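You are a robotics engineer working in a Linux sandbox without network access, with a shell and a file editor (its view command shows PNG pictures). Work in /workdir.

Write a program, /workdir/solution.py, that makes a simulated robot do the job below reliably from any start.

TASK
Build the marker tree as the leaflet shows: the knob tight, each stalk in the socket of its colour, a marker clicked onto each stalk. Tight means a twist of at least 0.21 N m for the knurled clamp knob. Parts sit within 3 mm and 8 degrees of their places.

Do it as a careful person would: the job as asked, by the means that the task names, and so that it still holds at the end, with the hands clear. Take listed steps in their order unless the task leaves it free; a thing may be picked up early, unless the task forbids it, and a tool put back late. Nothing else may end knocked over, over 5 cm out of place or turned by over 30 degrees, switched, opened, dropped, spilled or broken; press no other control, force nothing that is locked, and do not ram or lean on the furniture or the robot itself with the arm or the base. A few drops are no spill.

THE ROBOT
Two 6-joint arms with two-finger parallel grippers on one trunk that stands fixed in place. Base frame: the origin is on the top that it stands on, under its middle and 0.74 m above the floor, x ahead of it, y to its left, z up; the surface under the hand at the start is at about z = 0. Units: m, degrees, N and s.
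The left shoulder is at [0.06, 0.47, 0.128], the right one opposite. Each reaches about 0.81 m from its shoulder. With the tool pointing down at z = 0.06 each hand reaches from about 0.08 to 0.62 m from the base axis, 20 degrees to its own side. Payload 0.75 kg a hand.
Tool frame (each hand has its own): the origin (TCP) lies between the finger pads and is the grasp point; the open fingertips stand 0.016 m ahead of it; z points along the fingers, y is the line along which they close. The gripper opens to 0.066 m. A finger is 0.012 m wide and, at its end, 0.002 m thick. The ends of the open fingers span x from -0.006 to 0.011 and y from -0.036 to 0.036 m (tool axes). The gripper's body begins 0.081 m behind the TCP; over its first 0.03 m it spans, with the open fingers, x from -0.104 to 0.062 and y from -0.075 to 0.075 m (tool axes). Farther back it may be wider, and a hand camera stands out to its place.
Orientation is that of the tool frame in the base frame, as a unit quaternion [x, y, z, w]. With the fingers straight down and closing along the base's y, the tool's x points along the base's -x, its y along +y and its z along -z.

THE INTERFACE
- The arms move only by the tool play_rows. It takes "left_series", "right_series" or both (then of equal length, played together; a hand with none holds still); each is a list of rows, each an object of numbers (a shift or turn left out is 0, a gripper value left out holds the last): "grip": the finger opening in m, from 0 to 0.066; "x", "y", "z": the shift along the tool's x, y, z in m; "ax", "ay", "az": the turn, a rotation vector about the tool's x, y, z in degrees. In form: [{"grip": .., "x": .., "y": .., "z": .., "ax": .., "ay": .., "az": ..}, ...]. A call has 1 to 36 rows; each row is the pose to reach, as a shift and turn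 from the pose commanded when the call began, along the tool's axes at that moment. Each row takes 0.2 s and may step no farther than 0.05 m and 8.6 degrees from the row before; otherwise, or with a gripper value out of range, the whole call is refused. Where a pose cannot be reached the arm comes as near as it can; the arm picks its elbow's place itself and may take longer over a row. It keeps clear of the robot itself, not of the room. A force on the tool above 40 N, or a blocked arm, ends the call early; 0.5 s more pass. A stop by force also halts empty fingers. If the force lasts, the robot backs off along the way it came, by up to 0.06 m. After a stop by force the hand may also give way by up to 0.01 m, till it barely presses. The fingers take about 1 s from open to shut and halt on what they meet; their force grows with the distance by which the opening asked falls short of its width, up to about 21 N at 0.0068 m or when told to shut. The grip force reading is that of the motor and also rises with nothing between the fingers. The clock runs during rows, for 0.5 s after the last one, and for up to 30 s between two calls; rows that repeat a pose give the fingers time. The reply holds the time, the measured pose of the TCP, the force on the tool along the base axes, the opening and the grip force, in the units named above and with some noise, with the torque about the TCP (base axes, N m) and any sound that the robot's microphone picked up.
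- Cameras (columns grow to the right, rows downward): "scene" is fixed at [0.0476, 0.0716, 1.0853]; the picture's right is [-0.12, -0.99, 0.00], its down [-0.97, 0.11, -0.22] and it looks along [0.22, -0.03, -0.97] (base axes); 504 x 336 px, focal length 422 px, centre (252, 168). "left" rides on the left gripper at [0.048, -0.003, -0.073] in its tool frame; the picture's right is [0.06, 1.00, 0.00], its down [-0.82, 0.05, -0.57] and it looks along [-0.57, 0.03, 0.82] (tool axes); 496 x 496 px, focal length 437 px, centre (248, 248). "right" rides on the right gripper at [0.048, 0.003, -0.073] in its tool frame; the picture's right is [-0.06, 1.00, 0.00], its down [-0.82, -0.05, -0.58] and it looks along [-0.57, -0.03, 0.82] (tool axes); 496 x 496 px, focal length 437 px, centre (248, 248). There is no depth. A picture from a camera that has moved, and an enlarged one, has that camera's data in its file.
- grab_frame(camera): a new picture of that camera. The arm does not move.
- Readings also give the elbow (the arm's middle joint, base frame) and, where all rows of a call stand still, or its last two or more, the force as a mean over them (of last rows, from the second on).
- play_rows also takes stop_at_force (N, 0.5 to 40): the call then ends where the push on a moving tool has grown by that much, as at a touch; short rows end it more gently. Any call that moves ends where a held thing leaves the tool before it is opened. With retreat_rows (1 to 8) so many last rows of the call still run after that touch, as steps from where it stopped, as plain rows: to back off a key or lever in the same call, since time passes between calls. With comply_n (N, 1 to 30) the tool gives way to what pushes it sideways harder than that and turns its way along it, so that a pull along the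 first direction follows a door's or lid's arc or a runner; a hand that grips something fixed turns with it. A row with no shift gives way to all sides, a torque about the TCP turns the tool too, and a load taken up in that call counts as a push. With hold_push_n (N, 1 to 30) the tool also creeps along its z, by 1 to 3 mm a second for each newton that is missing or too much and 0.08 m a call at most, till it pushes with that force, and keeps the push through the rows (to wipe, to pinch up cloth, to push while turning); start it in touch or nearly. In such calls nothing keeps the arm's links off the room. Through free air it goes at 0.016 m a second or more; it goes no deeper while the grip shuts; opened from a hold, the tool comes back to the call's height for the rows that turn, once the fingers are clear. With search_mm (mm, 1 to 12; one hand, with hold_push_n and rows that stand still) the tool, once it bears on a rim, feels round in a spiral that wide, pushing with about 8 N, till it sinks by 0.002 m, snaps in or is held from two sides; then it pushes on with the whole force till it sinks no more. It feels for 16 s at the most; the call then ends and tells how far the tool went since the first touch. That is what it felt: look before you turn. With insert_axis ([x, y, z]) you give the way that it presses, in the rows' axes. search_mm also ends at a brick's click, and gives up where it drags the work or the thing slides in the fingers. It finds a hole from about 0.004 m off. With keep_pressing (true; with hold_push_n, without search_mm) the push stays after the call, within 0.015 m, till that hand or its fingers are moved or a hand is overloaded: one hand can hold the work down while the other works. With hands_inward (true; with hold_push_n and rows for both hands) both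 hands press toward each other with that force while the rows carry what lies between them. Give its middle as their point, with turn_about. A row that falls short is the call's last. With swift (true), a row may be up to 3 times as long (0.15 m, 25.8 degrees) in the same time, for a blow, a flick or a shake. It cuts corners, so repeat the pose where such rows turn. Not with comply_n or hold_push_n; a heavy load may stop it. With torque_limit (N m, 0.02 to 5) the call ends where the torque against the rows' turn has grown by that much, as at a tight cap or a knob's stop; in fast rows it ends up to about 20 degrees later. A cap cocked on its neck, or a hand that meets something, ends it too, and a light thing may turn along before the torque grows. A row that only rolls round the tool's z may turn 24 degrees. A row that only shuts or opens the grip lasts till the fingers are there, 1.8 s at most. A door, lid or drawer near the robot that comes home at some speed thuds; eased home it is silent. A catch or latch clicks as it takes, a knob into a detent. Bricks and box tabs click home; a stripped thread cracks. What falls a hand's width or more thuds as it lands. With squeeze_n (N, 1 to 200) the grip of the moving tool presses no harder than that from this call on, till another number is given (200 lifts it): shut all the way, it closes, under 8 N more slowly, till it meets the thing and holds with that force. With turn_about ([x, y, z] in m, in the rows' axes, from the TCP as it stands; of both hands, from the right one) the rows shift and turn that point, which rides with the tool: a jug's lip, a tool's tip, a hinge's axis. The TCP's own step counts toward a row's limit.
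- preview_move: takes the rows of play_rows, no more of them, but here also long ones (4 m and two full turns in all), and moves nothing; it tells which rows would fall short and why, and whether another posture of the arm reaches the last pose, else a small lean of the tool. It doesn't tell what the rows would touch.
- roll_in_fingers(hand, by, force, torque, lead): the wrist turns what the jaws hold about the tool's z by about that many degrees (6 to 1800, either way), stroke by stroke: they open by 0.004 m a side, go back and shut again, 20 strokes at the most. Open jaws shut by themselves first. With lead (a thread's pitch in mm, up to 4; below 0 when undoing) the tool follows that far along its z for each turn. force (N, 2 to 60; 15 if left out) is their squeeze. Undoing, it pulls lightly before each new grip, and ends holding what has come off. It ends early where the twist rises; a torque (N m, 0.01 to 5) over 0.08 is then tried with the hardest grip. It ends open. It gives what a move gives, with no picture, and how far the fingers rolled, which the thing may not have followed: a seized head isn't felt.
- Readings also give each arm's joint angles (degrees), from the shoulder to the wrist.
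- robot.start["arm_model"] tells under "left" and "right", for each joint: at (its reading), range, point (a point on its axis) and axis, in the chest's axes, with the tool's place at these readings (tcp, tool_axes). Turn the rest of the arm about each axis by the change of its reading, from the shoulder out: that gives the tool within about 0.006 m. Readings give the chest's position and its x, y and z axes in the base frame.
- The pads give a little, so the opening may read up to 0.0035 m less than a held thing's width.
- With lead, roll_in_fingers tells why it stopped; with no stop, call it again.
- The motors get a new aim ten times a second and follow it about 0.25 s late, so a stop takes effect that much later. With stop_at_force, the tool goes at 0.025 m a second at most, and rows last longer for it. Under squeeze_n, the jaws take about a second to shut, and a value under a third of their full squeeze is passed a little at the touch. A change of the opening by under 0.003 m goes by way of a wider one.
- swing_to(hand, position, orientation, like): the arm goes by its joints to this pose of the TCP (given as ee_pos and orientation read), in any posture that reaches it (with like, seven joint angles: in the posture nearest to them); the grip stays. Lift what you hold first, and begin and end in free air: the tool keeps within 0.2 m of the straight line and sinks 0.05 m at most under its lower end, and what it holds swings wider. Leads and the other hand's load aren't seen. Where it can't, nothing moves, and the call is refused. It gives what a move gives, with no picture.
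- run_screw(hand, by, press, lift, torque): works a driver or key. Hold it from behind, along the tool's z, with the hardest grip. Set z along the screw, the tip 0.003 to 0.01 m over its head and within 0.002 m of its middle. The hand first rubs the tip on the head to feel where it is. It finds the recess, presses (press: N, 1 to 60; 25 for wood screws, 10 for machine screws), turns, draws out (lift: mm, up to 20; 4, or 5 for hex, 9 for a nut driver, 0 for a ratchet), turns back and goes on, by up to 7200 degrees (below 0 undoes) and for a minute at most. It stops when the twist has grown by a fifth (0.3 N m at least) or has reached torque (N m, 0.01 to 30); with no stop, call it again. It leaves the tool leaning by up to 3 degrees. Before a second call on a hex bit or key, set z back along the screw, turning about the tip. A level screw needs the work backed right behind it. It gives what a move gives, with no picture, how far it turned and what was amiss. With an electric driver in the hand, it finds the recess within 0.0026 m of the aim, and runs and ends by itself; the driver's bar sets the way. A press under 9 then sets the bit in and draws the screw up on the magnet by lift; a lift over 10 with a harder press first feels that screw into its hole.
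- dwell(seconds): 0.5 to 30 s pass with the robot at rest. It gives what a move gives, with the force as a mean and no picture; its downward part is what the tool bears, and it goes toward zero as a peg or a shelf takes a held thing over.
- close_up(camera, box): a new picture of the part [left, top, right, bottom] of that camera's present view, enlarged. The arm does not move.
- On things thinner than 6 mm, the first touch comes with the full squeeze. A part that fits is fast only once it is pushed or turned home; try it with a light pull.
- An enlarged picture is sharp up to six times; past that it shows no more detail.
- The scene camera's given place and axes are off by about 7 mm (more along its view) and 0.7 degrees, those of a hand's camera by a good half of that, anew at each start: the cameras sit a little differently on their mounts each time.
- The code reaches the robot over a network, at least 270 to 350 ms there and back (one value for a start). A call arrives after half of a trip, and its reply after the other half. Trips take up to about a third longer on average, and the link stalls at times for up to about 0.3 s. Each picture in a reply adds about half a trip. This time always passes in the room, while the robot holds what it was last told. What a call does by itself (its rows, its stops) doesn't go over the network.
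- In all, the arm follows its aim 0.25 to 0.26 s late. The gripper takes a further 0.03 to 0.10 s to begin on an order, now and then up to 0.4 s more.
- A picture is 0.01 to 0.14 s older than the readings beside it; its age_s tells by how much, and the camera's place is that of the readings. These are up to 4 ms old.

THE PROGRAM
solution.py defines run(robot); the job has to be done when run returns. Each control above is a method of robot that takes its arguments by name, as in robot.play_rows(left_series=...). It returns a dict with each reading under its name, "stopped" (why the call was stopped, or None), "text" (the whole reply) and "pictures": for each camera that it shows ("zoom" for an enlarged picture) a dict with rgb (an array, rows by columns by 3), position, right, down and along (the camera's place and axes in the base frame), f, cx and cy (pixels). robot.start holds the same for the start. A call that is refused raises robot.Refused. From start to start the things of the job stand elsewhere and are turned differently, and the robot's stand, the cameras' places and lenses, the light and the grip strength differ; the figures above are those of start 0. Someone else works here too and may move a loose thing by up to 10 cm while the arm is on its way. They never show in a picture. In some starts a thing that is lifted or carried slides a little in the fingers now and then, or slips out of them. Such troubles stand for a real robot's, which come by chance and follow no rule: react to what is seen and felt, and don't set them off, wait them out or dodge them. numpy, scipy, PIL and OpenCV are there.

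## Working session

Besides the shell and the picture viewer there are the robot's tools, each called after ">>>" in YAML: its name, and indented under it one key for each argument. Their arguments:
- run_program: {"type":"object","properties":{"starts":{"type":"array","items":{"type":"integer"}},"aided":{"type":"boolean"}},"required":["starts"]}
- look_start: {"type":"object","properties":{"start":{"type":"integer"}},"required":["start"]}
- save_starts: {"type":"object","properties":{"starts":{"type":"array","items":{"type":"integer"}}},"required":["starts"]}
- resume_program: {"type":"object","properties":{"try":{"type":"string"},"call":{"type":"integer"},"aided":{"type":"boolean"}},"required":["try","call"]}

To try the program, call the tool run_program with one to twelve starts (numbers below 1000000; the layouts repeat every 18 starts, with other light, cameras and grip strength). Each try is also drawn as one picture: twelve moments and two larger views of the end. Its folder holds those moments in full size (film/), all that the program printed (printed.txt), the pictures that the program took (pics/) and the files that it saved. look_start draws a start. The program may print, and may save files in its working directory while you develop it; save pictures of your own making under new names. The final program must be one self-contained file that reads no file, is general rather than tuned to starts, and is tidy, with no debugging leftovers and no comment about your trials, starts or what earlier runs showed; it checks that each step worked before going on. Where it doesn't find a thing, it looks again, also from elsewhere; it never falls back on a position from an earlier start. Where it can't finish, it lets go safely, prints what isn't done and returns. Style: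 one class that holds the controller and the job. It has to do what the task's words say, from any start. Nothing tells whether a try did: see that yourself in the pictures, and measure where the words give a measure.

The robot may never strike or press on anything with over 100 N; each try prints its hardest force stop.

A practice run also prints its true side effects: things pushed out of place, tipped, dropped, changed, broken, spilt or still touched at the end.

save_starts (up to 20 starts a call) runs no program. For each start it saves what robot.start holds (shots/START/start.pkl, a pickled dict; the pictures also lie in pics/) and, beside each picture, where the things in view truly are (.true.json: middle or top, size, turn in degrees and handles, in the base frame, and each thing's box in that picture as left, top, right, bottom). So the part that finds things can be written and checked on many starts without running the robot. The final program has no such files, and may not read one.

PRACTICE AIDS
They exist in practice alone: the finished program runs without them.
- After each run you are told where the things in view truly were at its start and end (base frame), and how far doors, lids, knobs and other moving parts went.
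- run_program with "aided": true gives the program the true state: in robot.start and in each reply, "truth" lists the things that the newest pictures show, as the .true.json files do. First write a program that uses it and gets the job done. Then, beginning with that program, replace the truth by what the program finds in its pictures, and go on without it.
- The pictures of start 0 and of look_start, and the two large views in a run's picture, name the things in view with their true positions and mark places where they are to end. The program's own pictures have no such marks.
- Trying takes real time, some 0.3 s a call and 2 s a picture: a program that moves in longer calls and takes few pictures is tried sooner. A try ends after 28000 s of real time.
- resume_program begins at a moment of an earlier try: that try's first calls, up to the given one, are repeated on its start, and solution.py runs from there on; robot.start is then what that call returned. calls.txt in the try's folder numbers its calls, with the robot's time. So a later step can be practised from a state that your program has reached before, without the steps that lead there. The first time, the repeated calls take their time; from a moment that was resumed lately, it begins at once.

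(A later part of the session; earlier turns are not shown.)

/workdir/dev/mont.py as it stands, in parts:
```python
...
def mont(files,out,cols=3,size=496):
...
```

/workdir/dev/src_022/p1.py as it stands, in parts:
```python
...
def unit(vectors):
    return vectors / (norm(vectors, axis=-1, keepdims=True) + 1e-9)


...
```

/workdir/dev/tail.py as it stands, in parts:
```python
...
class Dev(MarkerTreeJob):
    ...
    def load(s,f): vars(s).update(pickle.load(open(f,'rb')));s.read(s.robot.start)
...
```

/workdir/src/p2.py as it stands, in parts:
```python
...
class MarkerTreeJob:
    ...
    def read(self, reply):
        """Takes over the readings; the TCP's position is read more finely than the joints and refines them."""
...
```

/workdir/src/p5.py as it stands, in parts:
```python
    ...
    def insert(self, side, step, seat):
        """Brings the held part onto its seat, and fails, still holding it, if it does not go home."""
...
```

```bash
cd /workdir; grep -E "STEP|PLAN|LINED|LOWERED|FAIL|SEAT|find . (foot|cross|knob) True|GRASP|FORCED" runs/024_start50/dev.txt | head -36 | cut -c1-140; echo; grep -E "PLAN|LINED|LOWERED|FAIL|SEAT|steer" runs/024_start44/dev.txt | grep -m1 -B9 -A7 "held up" | cut -c1-140
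```

```text
[14 t13 r44]   find s foot True [235.9 -57.8  -0. ] tilt 0 sup 0.88
[14 t13 r47]   find s cross True [301.7 230.7  -0. ] tilt 0 sup 0.84
[14 t13 r50]   find s knob True [ 459.8 -433.1   -0. ] tilt 0 sup 1.00
[31 t103 r154] STEP the cross on the foot
[35 t114 r216] PLAN cross left 31.8 tilt 0 [307.5 222.   -0.4]
[45 t168 r263] GRASP open 17.5 [-2.1 -1.9 -0.5  0.1 -0.6  0.4]
[48 t174 r271] FORCED cross [307.4 223.7  56.5]
[50 t178 r273] FAIL forced drop
[52 t182 r276] STEP the cross on the foot
[55 t187 r282]   find l cross True [310.  222.9  -1. ] tilt 0 sup 0.75
[55 t187 r282] PLAN cross left 31.8 tilt 0 [310.  222.9  -1. ]
[64 t204 r301] GRASP open 17.5 [-0.   0.2 -0.1  0.1 -0.2  0.2]
[75 t224 r336] LINED True [-0.1  0.7 10.1  0.3  0.2 -0. ] open 17.5 lead 6.4
[80 t231 r346] LOWERED [ 1.1 -0.1 -3.3 -0.3 -0.1  0. ] open 17.5 [2.3, -4.9, 7.8]
[84 t236 r355] SEAT cross [ 0.  -0.3 -0.4  0.3  0.5  0. ]
[84 t236 r355] STEP the washer on the stud
[84 t236 r356] PLAN washer right 3.9 tilt 0 [ 350.9 -225.7   -0.4]
[94 t260 r384] GRASP open 26.8 [-0.4  2.9  0.3 -0.2  0.1 -0.3]
[103 t276 r417] FAIL the cross is not where it was
[105 t285 r429] STEP the washer on the stud
[116 t293 r452]   find s foot True [237.4 -66.   -0. ] tilt 0 sup 0.91
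[123 t315 r475] LINED True [ 0.2  0.4 19.6  0.   0.2 -0. ] open 25.8 lead 1.0
[130 t325 r487] LOWERED [ 0.   1.4 -1.1  0.6  0.1 -0.2] open 25.8 [0.2, -0.3, 16.4]
[134 t331 r500] SEAT washer [ 0.8 -0.6  1.2  0.2  0.1  0. ]
[134 t331 r500] STEP the knob on the stud
[134 t331 r500] PLAN knob right 2.4 tilt 0 [ 460.  -444.3   -0. ]
[143 t348 r521] GRASP open 27.9 [-0.6  0.2 -1.2  0.1 -0.2 -0.1]
[153 t367 r557] LINED True [ 0.5 -0.   9.  -0.2 -0.  -0.3] open 27.9 lead 2.6
[155 t370 r562] LOWERED [-0.   0.1  6.8  0.   0.1 -0.4] open 27.9 [-1.3, 0.4, 14.0]
[162 t380 r579] SEAT knob [-0.3  0.2  6.6 -0.1 -0.1 -0. ]
[162 t380 r579] STEP tighten
[162 t380 r579] PLAN knob right 1.9 tilt 0 [235.6 -69.1  75. ]
[169 t398 r609] FAIL the knob is not where it was
[171 t412 r616] STEP tighten
[272 t882 r1263] FAIL the knob is nowhere to be seen
[274 t890 r1271] STEP tighten

[246 t590 r845] steer [ 0.7 -0.2 -3.8  0.3 -0.1 -0.1] -> [ 0.1 -0.4 -0.  -0.   0.1  0.1]
[247 t590 r847] LINED True [-0.3  0.8 19.8  0.1 -0.  -0. ] open 13.5 lead 1.1
[254 t602 r863] LOWERED [ 0.2  0.5 -0.5  0.7 -0.4  0.2] open 13.5 [1.3, -2.9, 19.3]
[258 t607 r874] SEAT yellow [-0.  -0.   1.2  0.1 -0.3  0. ]
[258 t607 r875] PLAN blue right 5.0 tilt 15 [ 326.7 -407.1    6.4]
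[266 t625 r895] steer [ 0.2 -0.2 -3.8  0.2  0.1  0. ] -> [ 0.4 -0.3 -0.8  0.3  0.   0. ]
[271 t634 r908] FAIL forced drop
[278 t653 r952] steer [ -0.8 -11.3  -8.   -2.3   0.3  -0.3] -> [ 0.1 -6.9 -7.9 -1.9  0.4 -0. ]
[278 t653 r952] LINED False [-0.3  7.  45.4  1.9 -0.4  0. ] open 6.5 lead 17.3
[278 t653 r952] FAIL the blue stalk is held up on its way down
[285 t668 r988] steer [ 2.8 -1.4 -8.   6.4  4.3 -0. ] -> [ 0.9  1.1 -9.8  0.5  1.5  0.5]
[285 t668 r988] LINED False [-1.1 -1.1 38.9 -0.5 -1.5 -0.5] open 6.7 lead 14.9
[285 t668 r988] FAIL the blue stalk is held up on its way down
[293 t691 r1028] steer [-2.   2.2 -8.   2.3  5.7  0.8] -> [ 4.6  0.5 -6.3 -0.1  0.5  0.1]
[293 t691 r1028] LINED False [-4.8 -0.4 41.4  0.1 -0.5 -0.1] open 6.7 lead 13.2
[293 t691 r1028] FAIL the blue stalk is held up on its way down
[300 t707 r1058] steer [ 3.2 -0.7 -6.4  0.2 -1.3  0.6] -> [ 1.   0.9  1.   0.3 -0.3  0.1]
```

```bash
cd /workdir; awk -F'[[ ]' '($2>=98 && $2<=103)||($2>=165 && $2<=169)' runs/024_start50/dev.txt | cut -c1-130; awk -F'[[ ]' '($2>=272 && $2<=278)' runs/024_start44/dev.txt | cut -c1-130; python3 - <<'E'
import sys,os
sys.path.insert(0,'/workdir/dev')
from mont import mont
fs=[f'/workdir/runs/024_start50/o{n}.jpg' for n in (100,103,167,169)]+[f'/workdir/runs/024_start44/o{n}.jpg' for n in (273,275,277,279)]
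mont([f for f in fs if os.path.exists(f)][:6],'/workdir/v/m.png',3,560)
E
```

```text
[98 t269 r398]   see r washer True sup 0.75 chi 1 [-0.1 -0.1  0.1 -0.4 -0.  -0. ] [234.8 -66.4 113.8]
[98 t269 r398]   see r washer True sup 0.84 chi 0 [ 0.1  0.1 -0.2  2.4 -2.7 -0. ] [234.8 -66.2 113.6]
[98 t269 r398]   see r cross True sup 0.76 chi 3 [ 0.6  0.2  0.9 -0.5  0.  -0.2] [236.7 -66.   50.4]
[98 t269 r398]   see r foot True sup 0.86 chi 0 [ 0.   0.1 -0.1  0.   0.   0. ] [237.1 -65.8   0.8]
[99 t272 r402] move r 3 q [66.9 17.9 89.5 -0.5 69.2  5.8] err [ 0.19  0.07  0.07 -0.26 -0.11  0.03] [-0.6  0.2 -0.9]
[100 t272 r403]   see r washer True sup 0.83 chi 0 [-0.  -0.   0.  -0.1 -0.1 -0. ] [236.6 -65.9  90.5]
[100 t272 r403]   see r washer True sup 0.97 chi 0 [ 0.1  0.2 -0.3  2.9 -2.8 -0. ] [236.7 -65.7  90.2]
[100 t272 r403]   see r cross True sup 0.83 chi 1 [-0.1 -0.   0.2 -0.1  0.  -0. ] [236.7 -66.   50.6]
[100 t272 r403]   see r foot True sup 0.94 chi 0 [-0. -0.  0. -0.  0. -0.] [237.1 -65.7   0.8]
[101 t274 r406] steer [ 0.3 -0.3 -6.9 -3.6  1.9 -0.1] -> [ 0.8 -0.2  0.1 -0.8  0.1 -0.2]
[102 t276 r409] steer [ 0.8 -0.2 -3.1 -0.8  0.1 -0.2] -> [-0.3  1.2 -0.6 -0.1  0.  -0.2]
[103 t276 r410]   see r washer True sup 0.91 chi 0 [ 0.   0.1 -0.1  0.2 -0.1 -0. ] [237.3 -67.4  80.5]
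[103 t276 r411]   see r cross False sup 0.04 chi 1 [-0.  0.  0. -0.  0.  0.] [236.8 -66.   50.5]
[103 t276 r411]   see r foot False sup 0.09 chi 1 [-0. -0.  0. -0.  0. -0.] [237.1 -65.7   0.8]
[103 t276 r412]   see r cross False sup 0.04 chi 0 [-0.  0.  0. -0.  0.  0.] [236.8 -66.   50.5]
[103 t276 r412]   see r foot False sup 0.09 chi 0 [-0. -0.  0. -0.  0. -0.] [237.1 -65.7   0.8]
[103 t276 r417]   find r foot False
[103 t276 r417] FAIL the cross is not where it was
[165 t390 r588]   see r cross True sup 0.79 chi 3 [-1.5  0.9 -0.2  0.1  0.1 -0.1] [236.  -68.4  49.4]
[165 t390 r589]   see r foot True sup 0.98 chi 5 [-0.3  0.1 -0.1  0.   0.3  0. ] [236.4 -68.    0.1]
[165 t390 r589]   see r knob True sup 0.94 chi 0 [ 0.1  0.   0.1  0.1 -0.   0. ] [235.8 -68.1  75.2]
[165 t390 r589]   see r washer True sup 0.91 chi 3 [ 0.1  0.1 -0.1 -0.  -0.1 -0. ] [236.9 -67.2  59.9]
[166 t393 r591] move r 1 q [67.4 18.  86.3 -1.4 75.   4.5] err [-0.08  0.2  -0.07 -0.01  0.18  0.01] [ 0.5 -0.6 -1.2]
[167 t393 r593]   see r cross True sup 0.56 chi 1 [ 0.3  0.1  0.3  0.  -0.   0. ] [236.2 -68.1  49.4]
[167 t393 r593]   see r foot True sup 0.84 chi 1 [-0.2  0.   0.3  0.   0.   0. ] [236.5 -67.9   0.1]
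[167 t393 r593]   see r knob True sup 0.87 chi 0 [-0.   0.   0.1 -0.   0.  -0. ] [235.8 -68.1  75.1]
[167 t393 r593]   see r washer False sup 0.29 chi 1 [ 0. -0. -0.  0.  0.  0.] [236.9 -67.2  60. ]
[167 t393 r594]   see r cross True sup 0.59 chi 0 [ 0.3  0.1  0.2  0.  -0.   0. ] [236.4 -68.2  49.4]
[167 t393 r594]   see r foot True sup 0.84 chi 2 [-0.2 -0.   0.3  0.   0.1  0. ] [236.6 -68.1   0.1]
[167 t393 r594]   see r knob True sup 0.86 chi 0 [-0.1  0.   0.1 -0.  -0.  -0. ] [235.9 -68.3  75.1]
[167 t393 r595]   see r washer False sup 0.32 chi 1 [ 0. -0.  0.  0.  0.  0.] [237.1 -67.4  60. ]
[168 t398 r599] move r 3 q [67.4 19.2 89.3 -1.4 70.8  4.4] err [-0.08  0.22 -0.43 -0.05  0.36  0.06] [1.  0.5 0.4]
[169 t398 r600]   see r cross False sup 0.15 chi 1 [ 0.  0.  0. -0. -0.  0.] [236.2 -68.1  49.4]
[169 t398 r600]   see r knob False sup 0.23 chi 1 [-0. -0.  0. -0.  0. -0.] [235.8 -68.1  75.1]
[169 t398 r601]   see r foot False sup 0.28 chi 1 [ 0.  0.  0. -0.  0. -0.] [236.5 -67.9   0.1]
[169 t398 r601]   see r washer True sup 0.72 chi 28 [ 1.4  0.2  0.5 -0.   0.2 -0. ] [237.  -66.9  60.1]
[169 t398 r602]   see r cross False sup 0.15 chi 0 [ 0.  0.  0. -0. -0.  0.] [236.2 -68.1  49.4]
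[169 t398 r602]   see r knob False sup 0.23 chi 0 [-0. -0.  0. -0.  0. -0.] [235.8 -68.1  75.1]
[169 t398 r603]   see r foot False sup 0.26 chi 1 [ 0.  0.  0. -0.  0. -0.] [236.5 -67.9   0.1]
[169 t398 r603]   see r washer True sup 0.72 chi 0 [ 1.7  0.2  0.  -0.   0.1 -0.1] [237.4 -65.6  60. ]
[169 t398 r609]   find r foot False
[169 t398 r609] FAIL the knob is not where it was
[272 t636 r911] move r 4 q [ 21.9 -18.  132.1 -14.4  56.7  54.8] err [ 0.03 -0.06 -0.03 -0.24 -0.19  0.18] [ 1.  -0.1  0.7]
[273 t636 r913]   see r blue False sup 0.28 chi 0 [-0. -0. -0. -0. -0.  0.] [ 329.3 -407.7   75.5]
[273 t636 r914]   see r blue True sup 0.54 chi 5 [ 3.7  5.2 -1.6  0.3 -1.2 -0. ] [ 334.7 -411.1   74.1]
[273 t636 r914] STEP the blue stalk in its socket
[273 t636 r914] MARK 273
[274 t644 r926] move r 3 q [82.  11.3 91.  -1.4 64.3  2.9] err [-0.16  0.17 -0.16  0.28 -0.14 -0.51] [ 0.5  1.2 -0.3]
[275 t644 r928]   see r blue True sup 0.51 chi 1 [-0.   0.1 -0.2 -0.1  0.2 -0. ] [130.5 -11.5 110.1]
[275 t644 r928]   see r blue True sup 0.49 chi 1 [ 2.7  4.3  7.7  3.7 -2.2 -0.2] [131.8  -6.6 118.1]
[275 t644 r929]   see r cross True sup 0.64 chi 4 [ 0.6  0.8  0.2  0.1 -0.1 -0.2] [184.2 -60.9  49.9]
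[275 t644 r929]   see r foot True sup 1.00 chi 0 [-0.  -0.1 -0.1 -0.1  0.  -0. ] [184.3 -60.9   0.6]
[275 t644 r929]   see r cross True sup 0.68 chi 0 [ 0.4  0.8 -0.   0.1 -0.1 -0.4] [184.7 -60.7  49.9]
[275 t644 r929]   see r foot True sup 1.00 chi 0 [ 0.1  0.   0.  -0.  -0.1  0. ] [184.7 -60.6   0.6]
[276 t649 r934] move r 3 q [82.  12.4 94.3 -1.6 59.7  3.2] err [ 0.12 -0.61 -0.98  0.04 -0.29 -0.21] [-0.3  5.7 10.9]
[277 t649 r938]   see r blue False sup 0.38 chi 1 [ 0.  0.  0.  0. -0. -0.] [130.6  -5.3  96.8]
[277 t649 r938]   see r blue True sup 0.50 chi 0 [ 2.1  3.5  3.6  0.3 -0.2 -0.1] [131.4  -1.4 100.5]
[277 t649 r938]   see r cross True sup 0.61 chi 3 [ 0.2  0.3  0.1  0.1 -0.1 -0.1] [184.3 -60.8  49.9]
[277 t649 r938]   see r foot True sup 1.00 chi 0 [-0. -0. -0. -0.  0. -0.] [184.3 -60.8   0.6]
[277 t649 r939]   see r cross True sup 0.63 chi 0 [ 0.2  0.3  0.1  0.  -0.1 -0.2] [184.5 -60.8  49.9]
[277 t649 r939]   see r foot True sup 1.00 chi 0 [ 0.  0.  0.  0. -0.  0.] [184.6 -60.8   0.6]
[278 t653 r952] steer [ -0.8 -11.3  -8.   -2.3   0.3  -0.3] -> [ 0.1 -6.9 -7.9 -1.9  0.4 -0. ]
[278 t653 r952] LINED False [-0.3  7.  45.4  1.9 -0.4  0. ] open 6.5 lead 17.3
[278 t653 r952] FAIL the blue stalk is held up on its way down
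```

View /workdir/v/m.png

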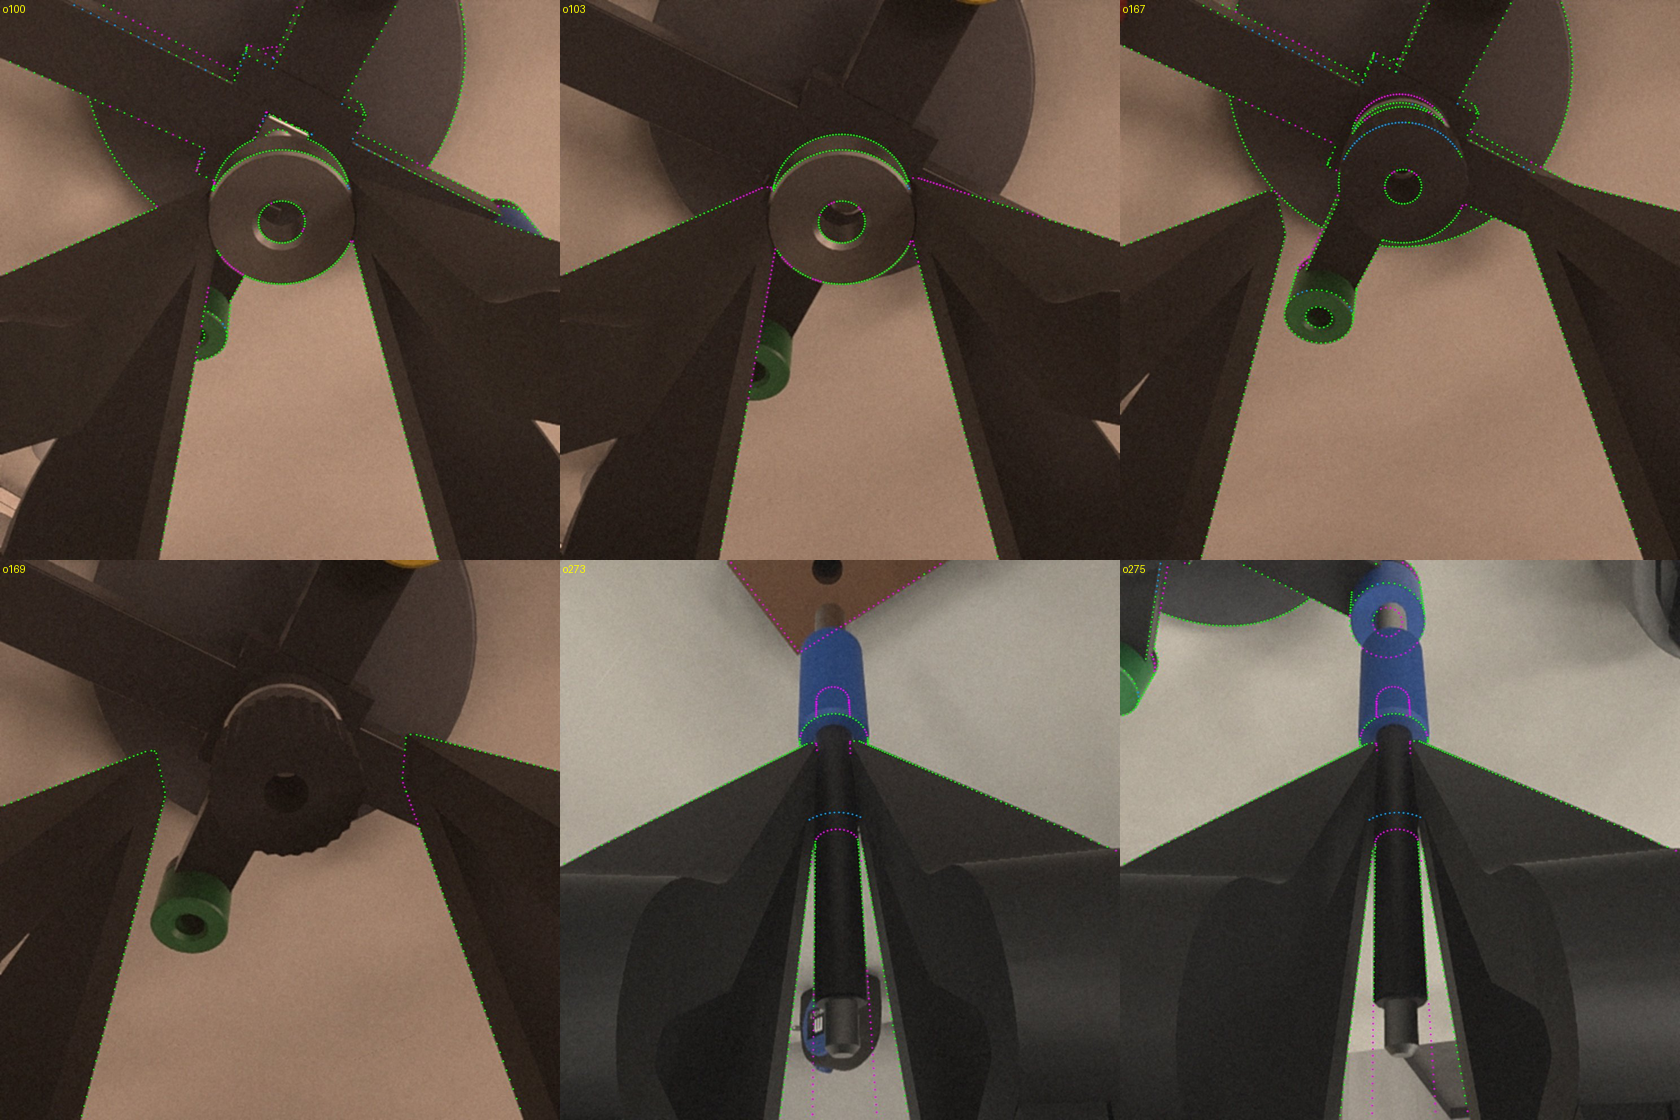

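```bash
cd /workdir; export OMP_NUM_THREADS=1 OPENBLAS_NUM_THREADS=1; cat > dev/t23.py <<'E'
exec(open('/workdir/dev/t0.py').read())
def old(rgb):
    px=cv2.GaussianBlur(rgb.astype(np.float32),(0,0),0.8)[::3,::3].reshape(-1,3);l=px.mean(1)
    b=(l>=0.62*np.percentile(l,98))&(np.ptp(px,axis=1)<0.3*l+1)
    return np.median(px[b] if b.any() else px,axis=0)+1
def new(rgb,tint=None):
    px=cv2.GaussianBlur(rgb.astype(np.float32),(0,0),0.8)[::3,::3].reshape(-1,3)+1;l=px.mean(1)
    b=l>=0.62*np.percentile(l,98)
    if tint is not None: b&=norm(unit(px)-unit(tint),axis=1)<0.06
    return np.median(px[b] if b.any() else px,axis=0),b.mean()
for d in sorted(glob.glob('/workdir/runs/02[24]_start*'))+sorted(glob.glob('/workdir/runs/023_start3*')):
    L=pickle.load(open(d+'/log.pkl','rb'))[:330];out=[]
    for cam in ('left','right','scene'):
        t0=new(L[0][2]['pictures'][cam]['rgb'])[0]
        P=[r['pictures'][cam]['rgb'] for c,kw,r in L[1:] if c=='grab_frame' and kw['camera']==cam]
        O=np.array([old(p) for p in P]);N=[new(p,t0) for p in P];sh=min(n[1] for n in N);N=np.array([n[0] for n in N])
        out.append('%s sat%.2f old %.2f/%3.0f-%3.0f new %.2f/%3.0f-%3.0f m%.2f|'%(cam[0],np.ptp(t0)/t0.mean(),norm(unit(O)-unit(t0),axis=1).max(),O.mean(1).min(),O.mean(1).max(),norm(unit(N)-unit(t0),axis=1).max(),N.mean(1).min(),N.mean(1).max(),sh))
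    print(d[-7:],*out[:2],out[2][:10],flush=True);del L
E
python3 dev/t23.py; du -sh runs; df -h /workdir | tail -1
```

```text
start22 l sat0.07 old 0.01/112-157 new 0.00/112-157 m0.16| r sat0.12 old 0.00/151-211 new 0.00/151-211 m0.21| s sat0.04 
start29 l sat0.08 old 0.00/105-147 new 0.00/105-147 m0.15| r sat0.10 old 0.00/124-159 new 0.00/124-159 m0.21| s sat0.11 
start31 l sat0.13 old 0.01/129-196 new 0.01/129-196 m0.20| r sat0.13 old 0.00/117-167 new 0.00/117-167 m0.18| s sat0.11 
start33 l sat0.05 old 0.02/117-158 new 0.00/117-158 m0.19| r sat0.09 old 0.00/137-174 new 0.00/137-179 m0.22| s sat0.04 
start34 l sat0.04 old 0.01/103-138 new 0.01/103-138 m0.16| r sat0.03 old 0.01/113-149 new 0.01/113-149 m0.18| s sat0.02 
start35 l sat0.17 old 0.00/110-135 new 0.00/110-136 m0.46| r sat0.05 old 0.00/113-160 new 0.00/113-160 m0.18| s sat0.15 
start41 l sat0.09 old 0.01/127-175 new 0.00/127-175 m0.18| r sat0.02 old 0.01/148-181 new 0.01/148-181 m0.20| s sat0.03 
start43 l sat0.12 old 0.01/121-160 new 0.00/121-160 m0.14| r sat0.07 old 0.01/110-147 new 0.01/110-147 m0.16| s sat0.08 
start42 l sat0.03 old 0.00/ 99-166 new 0.00/ 99-166 m0.16| r sat0.03 old 0.01/ 90-144 new 0.01/ 89-144 m0.16| s sat0.02 
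start44 l sat0.15 old 0.00/140-190 new 0.00/140-191 m0.17| r sat0.13 old 0.00/151-211 new 0.00/151-211 m0.11| s sat0.11 
start46 l sat0.09 old 0.01/129-179 new 0.01/129-179 m0.11| r sat0.06 old 0.00/114-142 new 0.00/114-142 m0.19| s sat0.05 
start50 l sat0.04 old 0.01/105-153 new 0.01/105-153 m0.18| r sat0.39 old 0.14/ 43-184 new 0.01/111-169 m0.20| s sat0.04 
start32 l sat0.04 old 0.00/103-142 new 0.00/103-142 m0.16| r sat0.07 old 0.00/110-154 new 0.00/110-154 m0.23| s sat0.03 
5.2G	runs
/dev/vda        252G  6.7G   75G   9% /
```

```bash
cd /workdir; export OMP_NUM_THREADS=1 OPENBLAS_NUM_THREADS=1; cat > dev/t23.py <<'E'
exec(open('/workdir/dev/t0.py').read())
def new(rgb):
    px=cv2.GaussianBlur(rgb.astype(np.float32),(0,0),0.8)[::3,::3].reshape(-1,3)+1;l=px.mean(1)
    return np.median(px[l>=0.62*np.percentile(l,98)],axis=0)
for d in sorted(glob.glob('/workdir/runs/02[1234]_start*')):
    L=pickle.load(open(d+'/log.pkl','rb'))[:530];out=[]
    for cam in ('left','right'):
        N=np.array([new(list(r['pictures'].values())[0]['rgb']) for c,kw,r in L[1:] if c in('grab_frame','close_up') and kw['camera']==cam]);t0=np.median(N,0)
        out.append('%.3f/%3.0f-%3.0f'%(norm(unit(N)-unit(t0),axis=1).max(),N.mean(1).min(),N.mean(1).max()))
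    print(d[-7:],*out,end=' | ',flush=True);del L
E
python3 dev/t23.py
```

```text
start23 0.009/105-135 0.003/119-131 | start25 0.012/ 86-124 0.008/ 87-132 | start27 0.006/114-161 0.021/114-170 | start30 0.010/113-161 0.012/138-197 | start22 0.015/112-157 0.008/151-210 | start29 0.004/105-157 0.005/124-159 | start31 0.019/129-196 0.008/117-166 | start33 0.019/117-158 0.007/137-178 | start34 0.008/102-159 0.010/113-149 | start35 0.004/110-135 0.008/112-160 | start41 0.006/127-175 0.008/139-206 | start43 0.010/115-160 0.012/106-150 | start24 0.004/117-148 0.005/124-161 | start26 0.004/124-152 0.003/126-169 | start28 0.004/117-167 0.008/119-164 | start32 0.004/103-144 0.006/110-156 | start42 0.006/ 99-166 0.008/ 89-144 | start44 0.003/140-190 0.005/150-211 | start46 0.013/129-179 0.010/114-170 | start50 0.010/105-153 0.005/111-169 | 
```

>>> save_starts:
  starts: [100,101,102,103,104,105,106,107,108,109,110,111,112,113,114,115,116,117,118,119]

```text
shots/100: start.pkl, pics/000_scene.true.json, pics/000_right.true.json, pics/000_left.true.json
shots/101: start.pkl, pics/000_scene.true.json, pics/000_right.true.json, pics/000_left.true.json
shots/102: start.pkl, pics/000_scene.true.json, pics/000_right.true.json, pics/000_left.true.json
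shots/103: start.pkl, pics/000_scene.true.json, pics/000_right.true.json, pics/000_left.true.json
shots/104: start.pkl, pics/000_scene.true.json, pics/000_right.true.json, pics/000_left.true.json
shots/105: start.pkl, pics/000_scene.true.json, pics/000_right.true.json, pics/000_left.true.json
shots/106: start.pkl, pics/000_scene.true.json, pics/000_right.true.json, pics/000_left.true.json
shots/107: start.pkl, pics/000_scene.true.json, pics/000_right.true.json, pics/000_left.true.json
shots/108: start.pkl, pics/000_scene.true.json, pics/000_right.true.json, pics/000_left.true.json
shots/109: start.pkl, pics/000_scene.true.json, pics/000_right.true.json, pics/000_left.true.json
shots/110: start.pkl, pics/000_scene.true.json, pics/000_right.true.json, pics/000_left.true.json
shots/111: start.pkl, pics/000_scene.true.json, pics/000_right.true.json, pics/000_left.true.json
shots/112: start.pkl, pics/000_scene.true.json, pics/000_right.true.json, pics/000_left.true.json
shots/113: start.pkl, pics/000_scene.true.json, pics/000_right.true.json, pics/000_left.true.json
shots/114: start.pkl, pics/000_scene.true.json, pics/000_right.true.json, pics/000_left.true.json
shots/115: start.pkl, pics/000_scene.true.json, pics/000_right.true.json, pics/000_left.true.json
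shots/116: start.pkl, pics/000_scene.true.json, pics/000_right.true.json, pics/000_left.true.json
shots/117: start.pkl, pics/000_scene.true.json, pics/000_right.true.json, pics/000_left.true.json
shots/118: start.pkl, pics/000_scene.true.json, pics/000_right.true.json, pics/000_left.true.json
shots/119: start.pkl, pics/000_scene.true.json, pics/000_right.true.json, pics/000_left.true.json
```

>>> save_starts:
  starts: [120,121,122,123,124,125,126,127,128,129,130,131,132,133,134,135,136,137,138,139]

```text
shots/120: start.pkl, pics/000_scene.true.json, pics/000_right.true.json, pics/000_left.true.json
shots/121: start.pkl, pics/000_scene.true.json, pics/000_right.true.json, pics/000_left.true.json
shots/122: start.pkl, pics/000_scene.true.json, pics/000_right.true.json, pics/000_left.true.json
shots/123: start.pkl, pics/000_scene.true.json, pics/000_right.true.json, pics/000_left.true.json
shots/124: start.pkl, pics/000_scene.true.json, pics/000_right.true.json, pics/000_left.true.json
shots/125: start.pkl, pics/000_scene.true.json, pics/000_right.true.json, pics/000_left.true.json
shots/126: start.pkl, pics/000_scene.true.json, pics/000_right.true.json, pics/000_left.true.json
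shots/127: start.pkl, pics/000_scene.true.json, pics/000_right.true.json, pics/000_left.true.json
shots/128: start.pkl, pics/000_scene.true.json, pics/000_right.true.json, pics/000_left.true.json
shots/129: start.pkl, pics/000_scene.true.json, pics/000_right.true.json, pics/000_left.true.json
shots/130: start.pkl, pics/000_scene.true.json, pics/000_right.true.json, pics/000_left.true.json
shots/131: start.pkl, pics/000_scene.true.json, pics/000_right.true.json, pics/000_left.true.json
shots/132: start.pkl, pics/000_scene.true.json, pics/000_right.true.json, pics/000_left.true.json
shots/133: start.pkl, pics/000_scene.true.json, pics/000_right.true.json, pics/000_left.true.json
shots/134: start.pkl, pics/000_scene.true.json, pics/000_right.true.json, pics/000_left.true.json
shots/135: start.pkl, pics/000_scene.true.json, pics/000_right.true.json, pics/000_left.true.json
shots/136: start.pkl, pics/000_scene.true.json, pics/000_right.true.json, pics/000_left.true.json
shots/137: start.pkl, pics/000_scene.true.json, pics/000_right.true.json, pics/000_left.true.json
shots/138: start.pkl, pics/000_scene.true.json, pics/000_right.true.json, pics/000_left.true.json
shots/139: start.pkl, pics/000_scene.true.json, pics/000_right.true.json, pics/000_left.true.json
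```

```bash
cd /workdir; ls; ls dev src; wc -l src/*.py; cat dev/build.sh
```

```text
__pycache__
dev
pics
runs
shots
solution.py
src
start0
v
dev:
build.sh
c0.py
e1.py
e2.py
e3.py
e4.py
e5.py
ed.py
f0.py
f1.py
fing.pkl
fr1.py
g1.pkl
g2.pkl
g3.pkl
geo1.py
geo2.py
geo3.py
h0.py
j1.py
j2.py
j3.py
j4.py
jall.py
jdrop.py
kin1.py
kin2.py
lib.py
lib0.py
m.py
mont.py
s0.py
s1.py
s2.py
src_020
src_021
src_022
sum.sh
sup1.pkl
sup2.pkl
t0.py
t1.py
t10.py
t11.py
t12.py
t13.py
t14.py
t15.py
t16.py
t17.py
t18.py
t19.py
t19b.py
t2.py
t20.py
t21.py
t22.py
t23.py
t3.py
t4.py
t5.py
t6.py
t7.py
t8.py
t9.py
tail.py
tru.py
vis0.py

src:
p1.py
p2.py
p3.py
p4.py
p5.py
p6.py
p9.py
  483 src/p1.py
  470 src/p2.py
  280 src/p3.py
  201 src/p4.py
  230 src/p5.py
  215 src/p6.py
    3 src/p9.py
 1882 total
#!/bin/bash
# build.sh [job [state.pkl ...]]
cd /workdir; if [ -z "$1" ]; then cat src/p?.py > solution.py; else cat src/p[1-8].py dev/tail.py dev/lib.py dev/$1.py > solution.py; shift
python3 - "$@" >> solution.py <<'P'
import sys,zlib,base64
print('STATES=',{None:base64.b64encode(zlib.compress(open(f,'rb').read())).decode() for f in sys.argv[1:]})
P
fi; python3 -m py_compile solution.py
```

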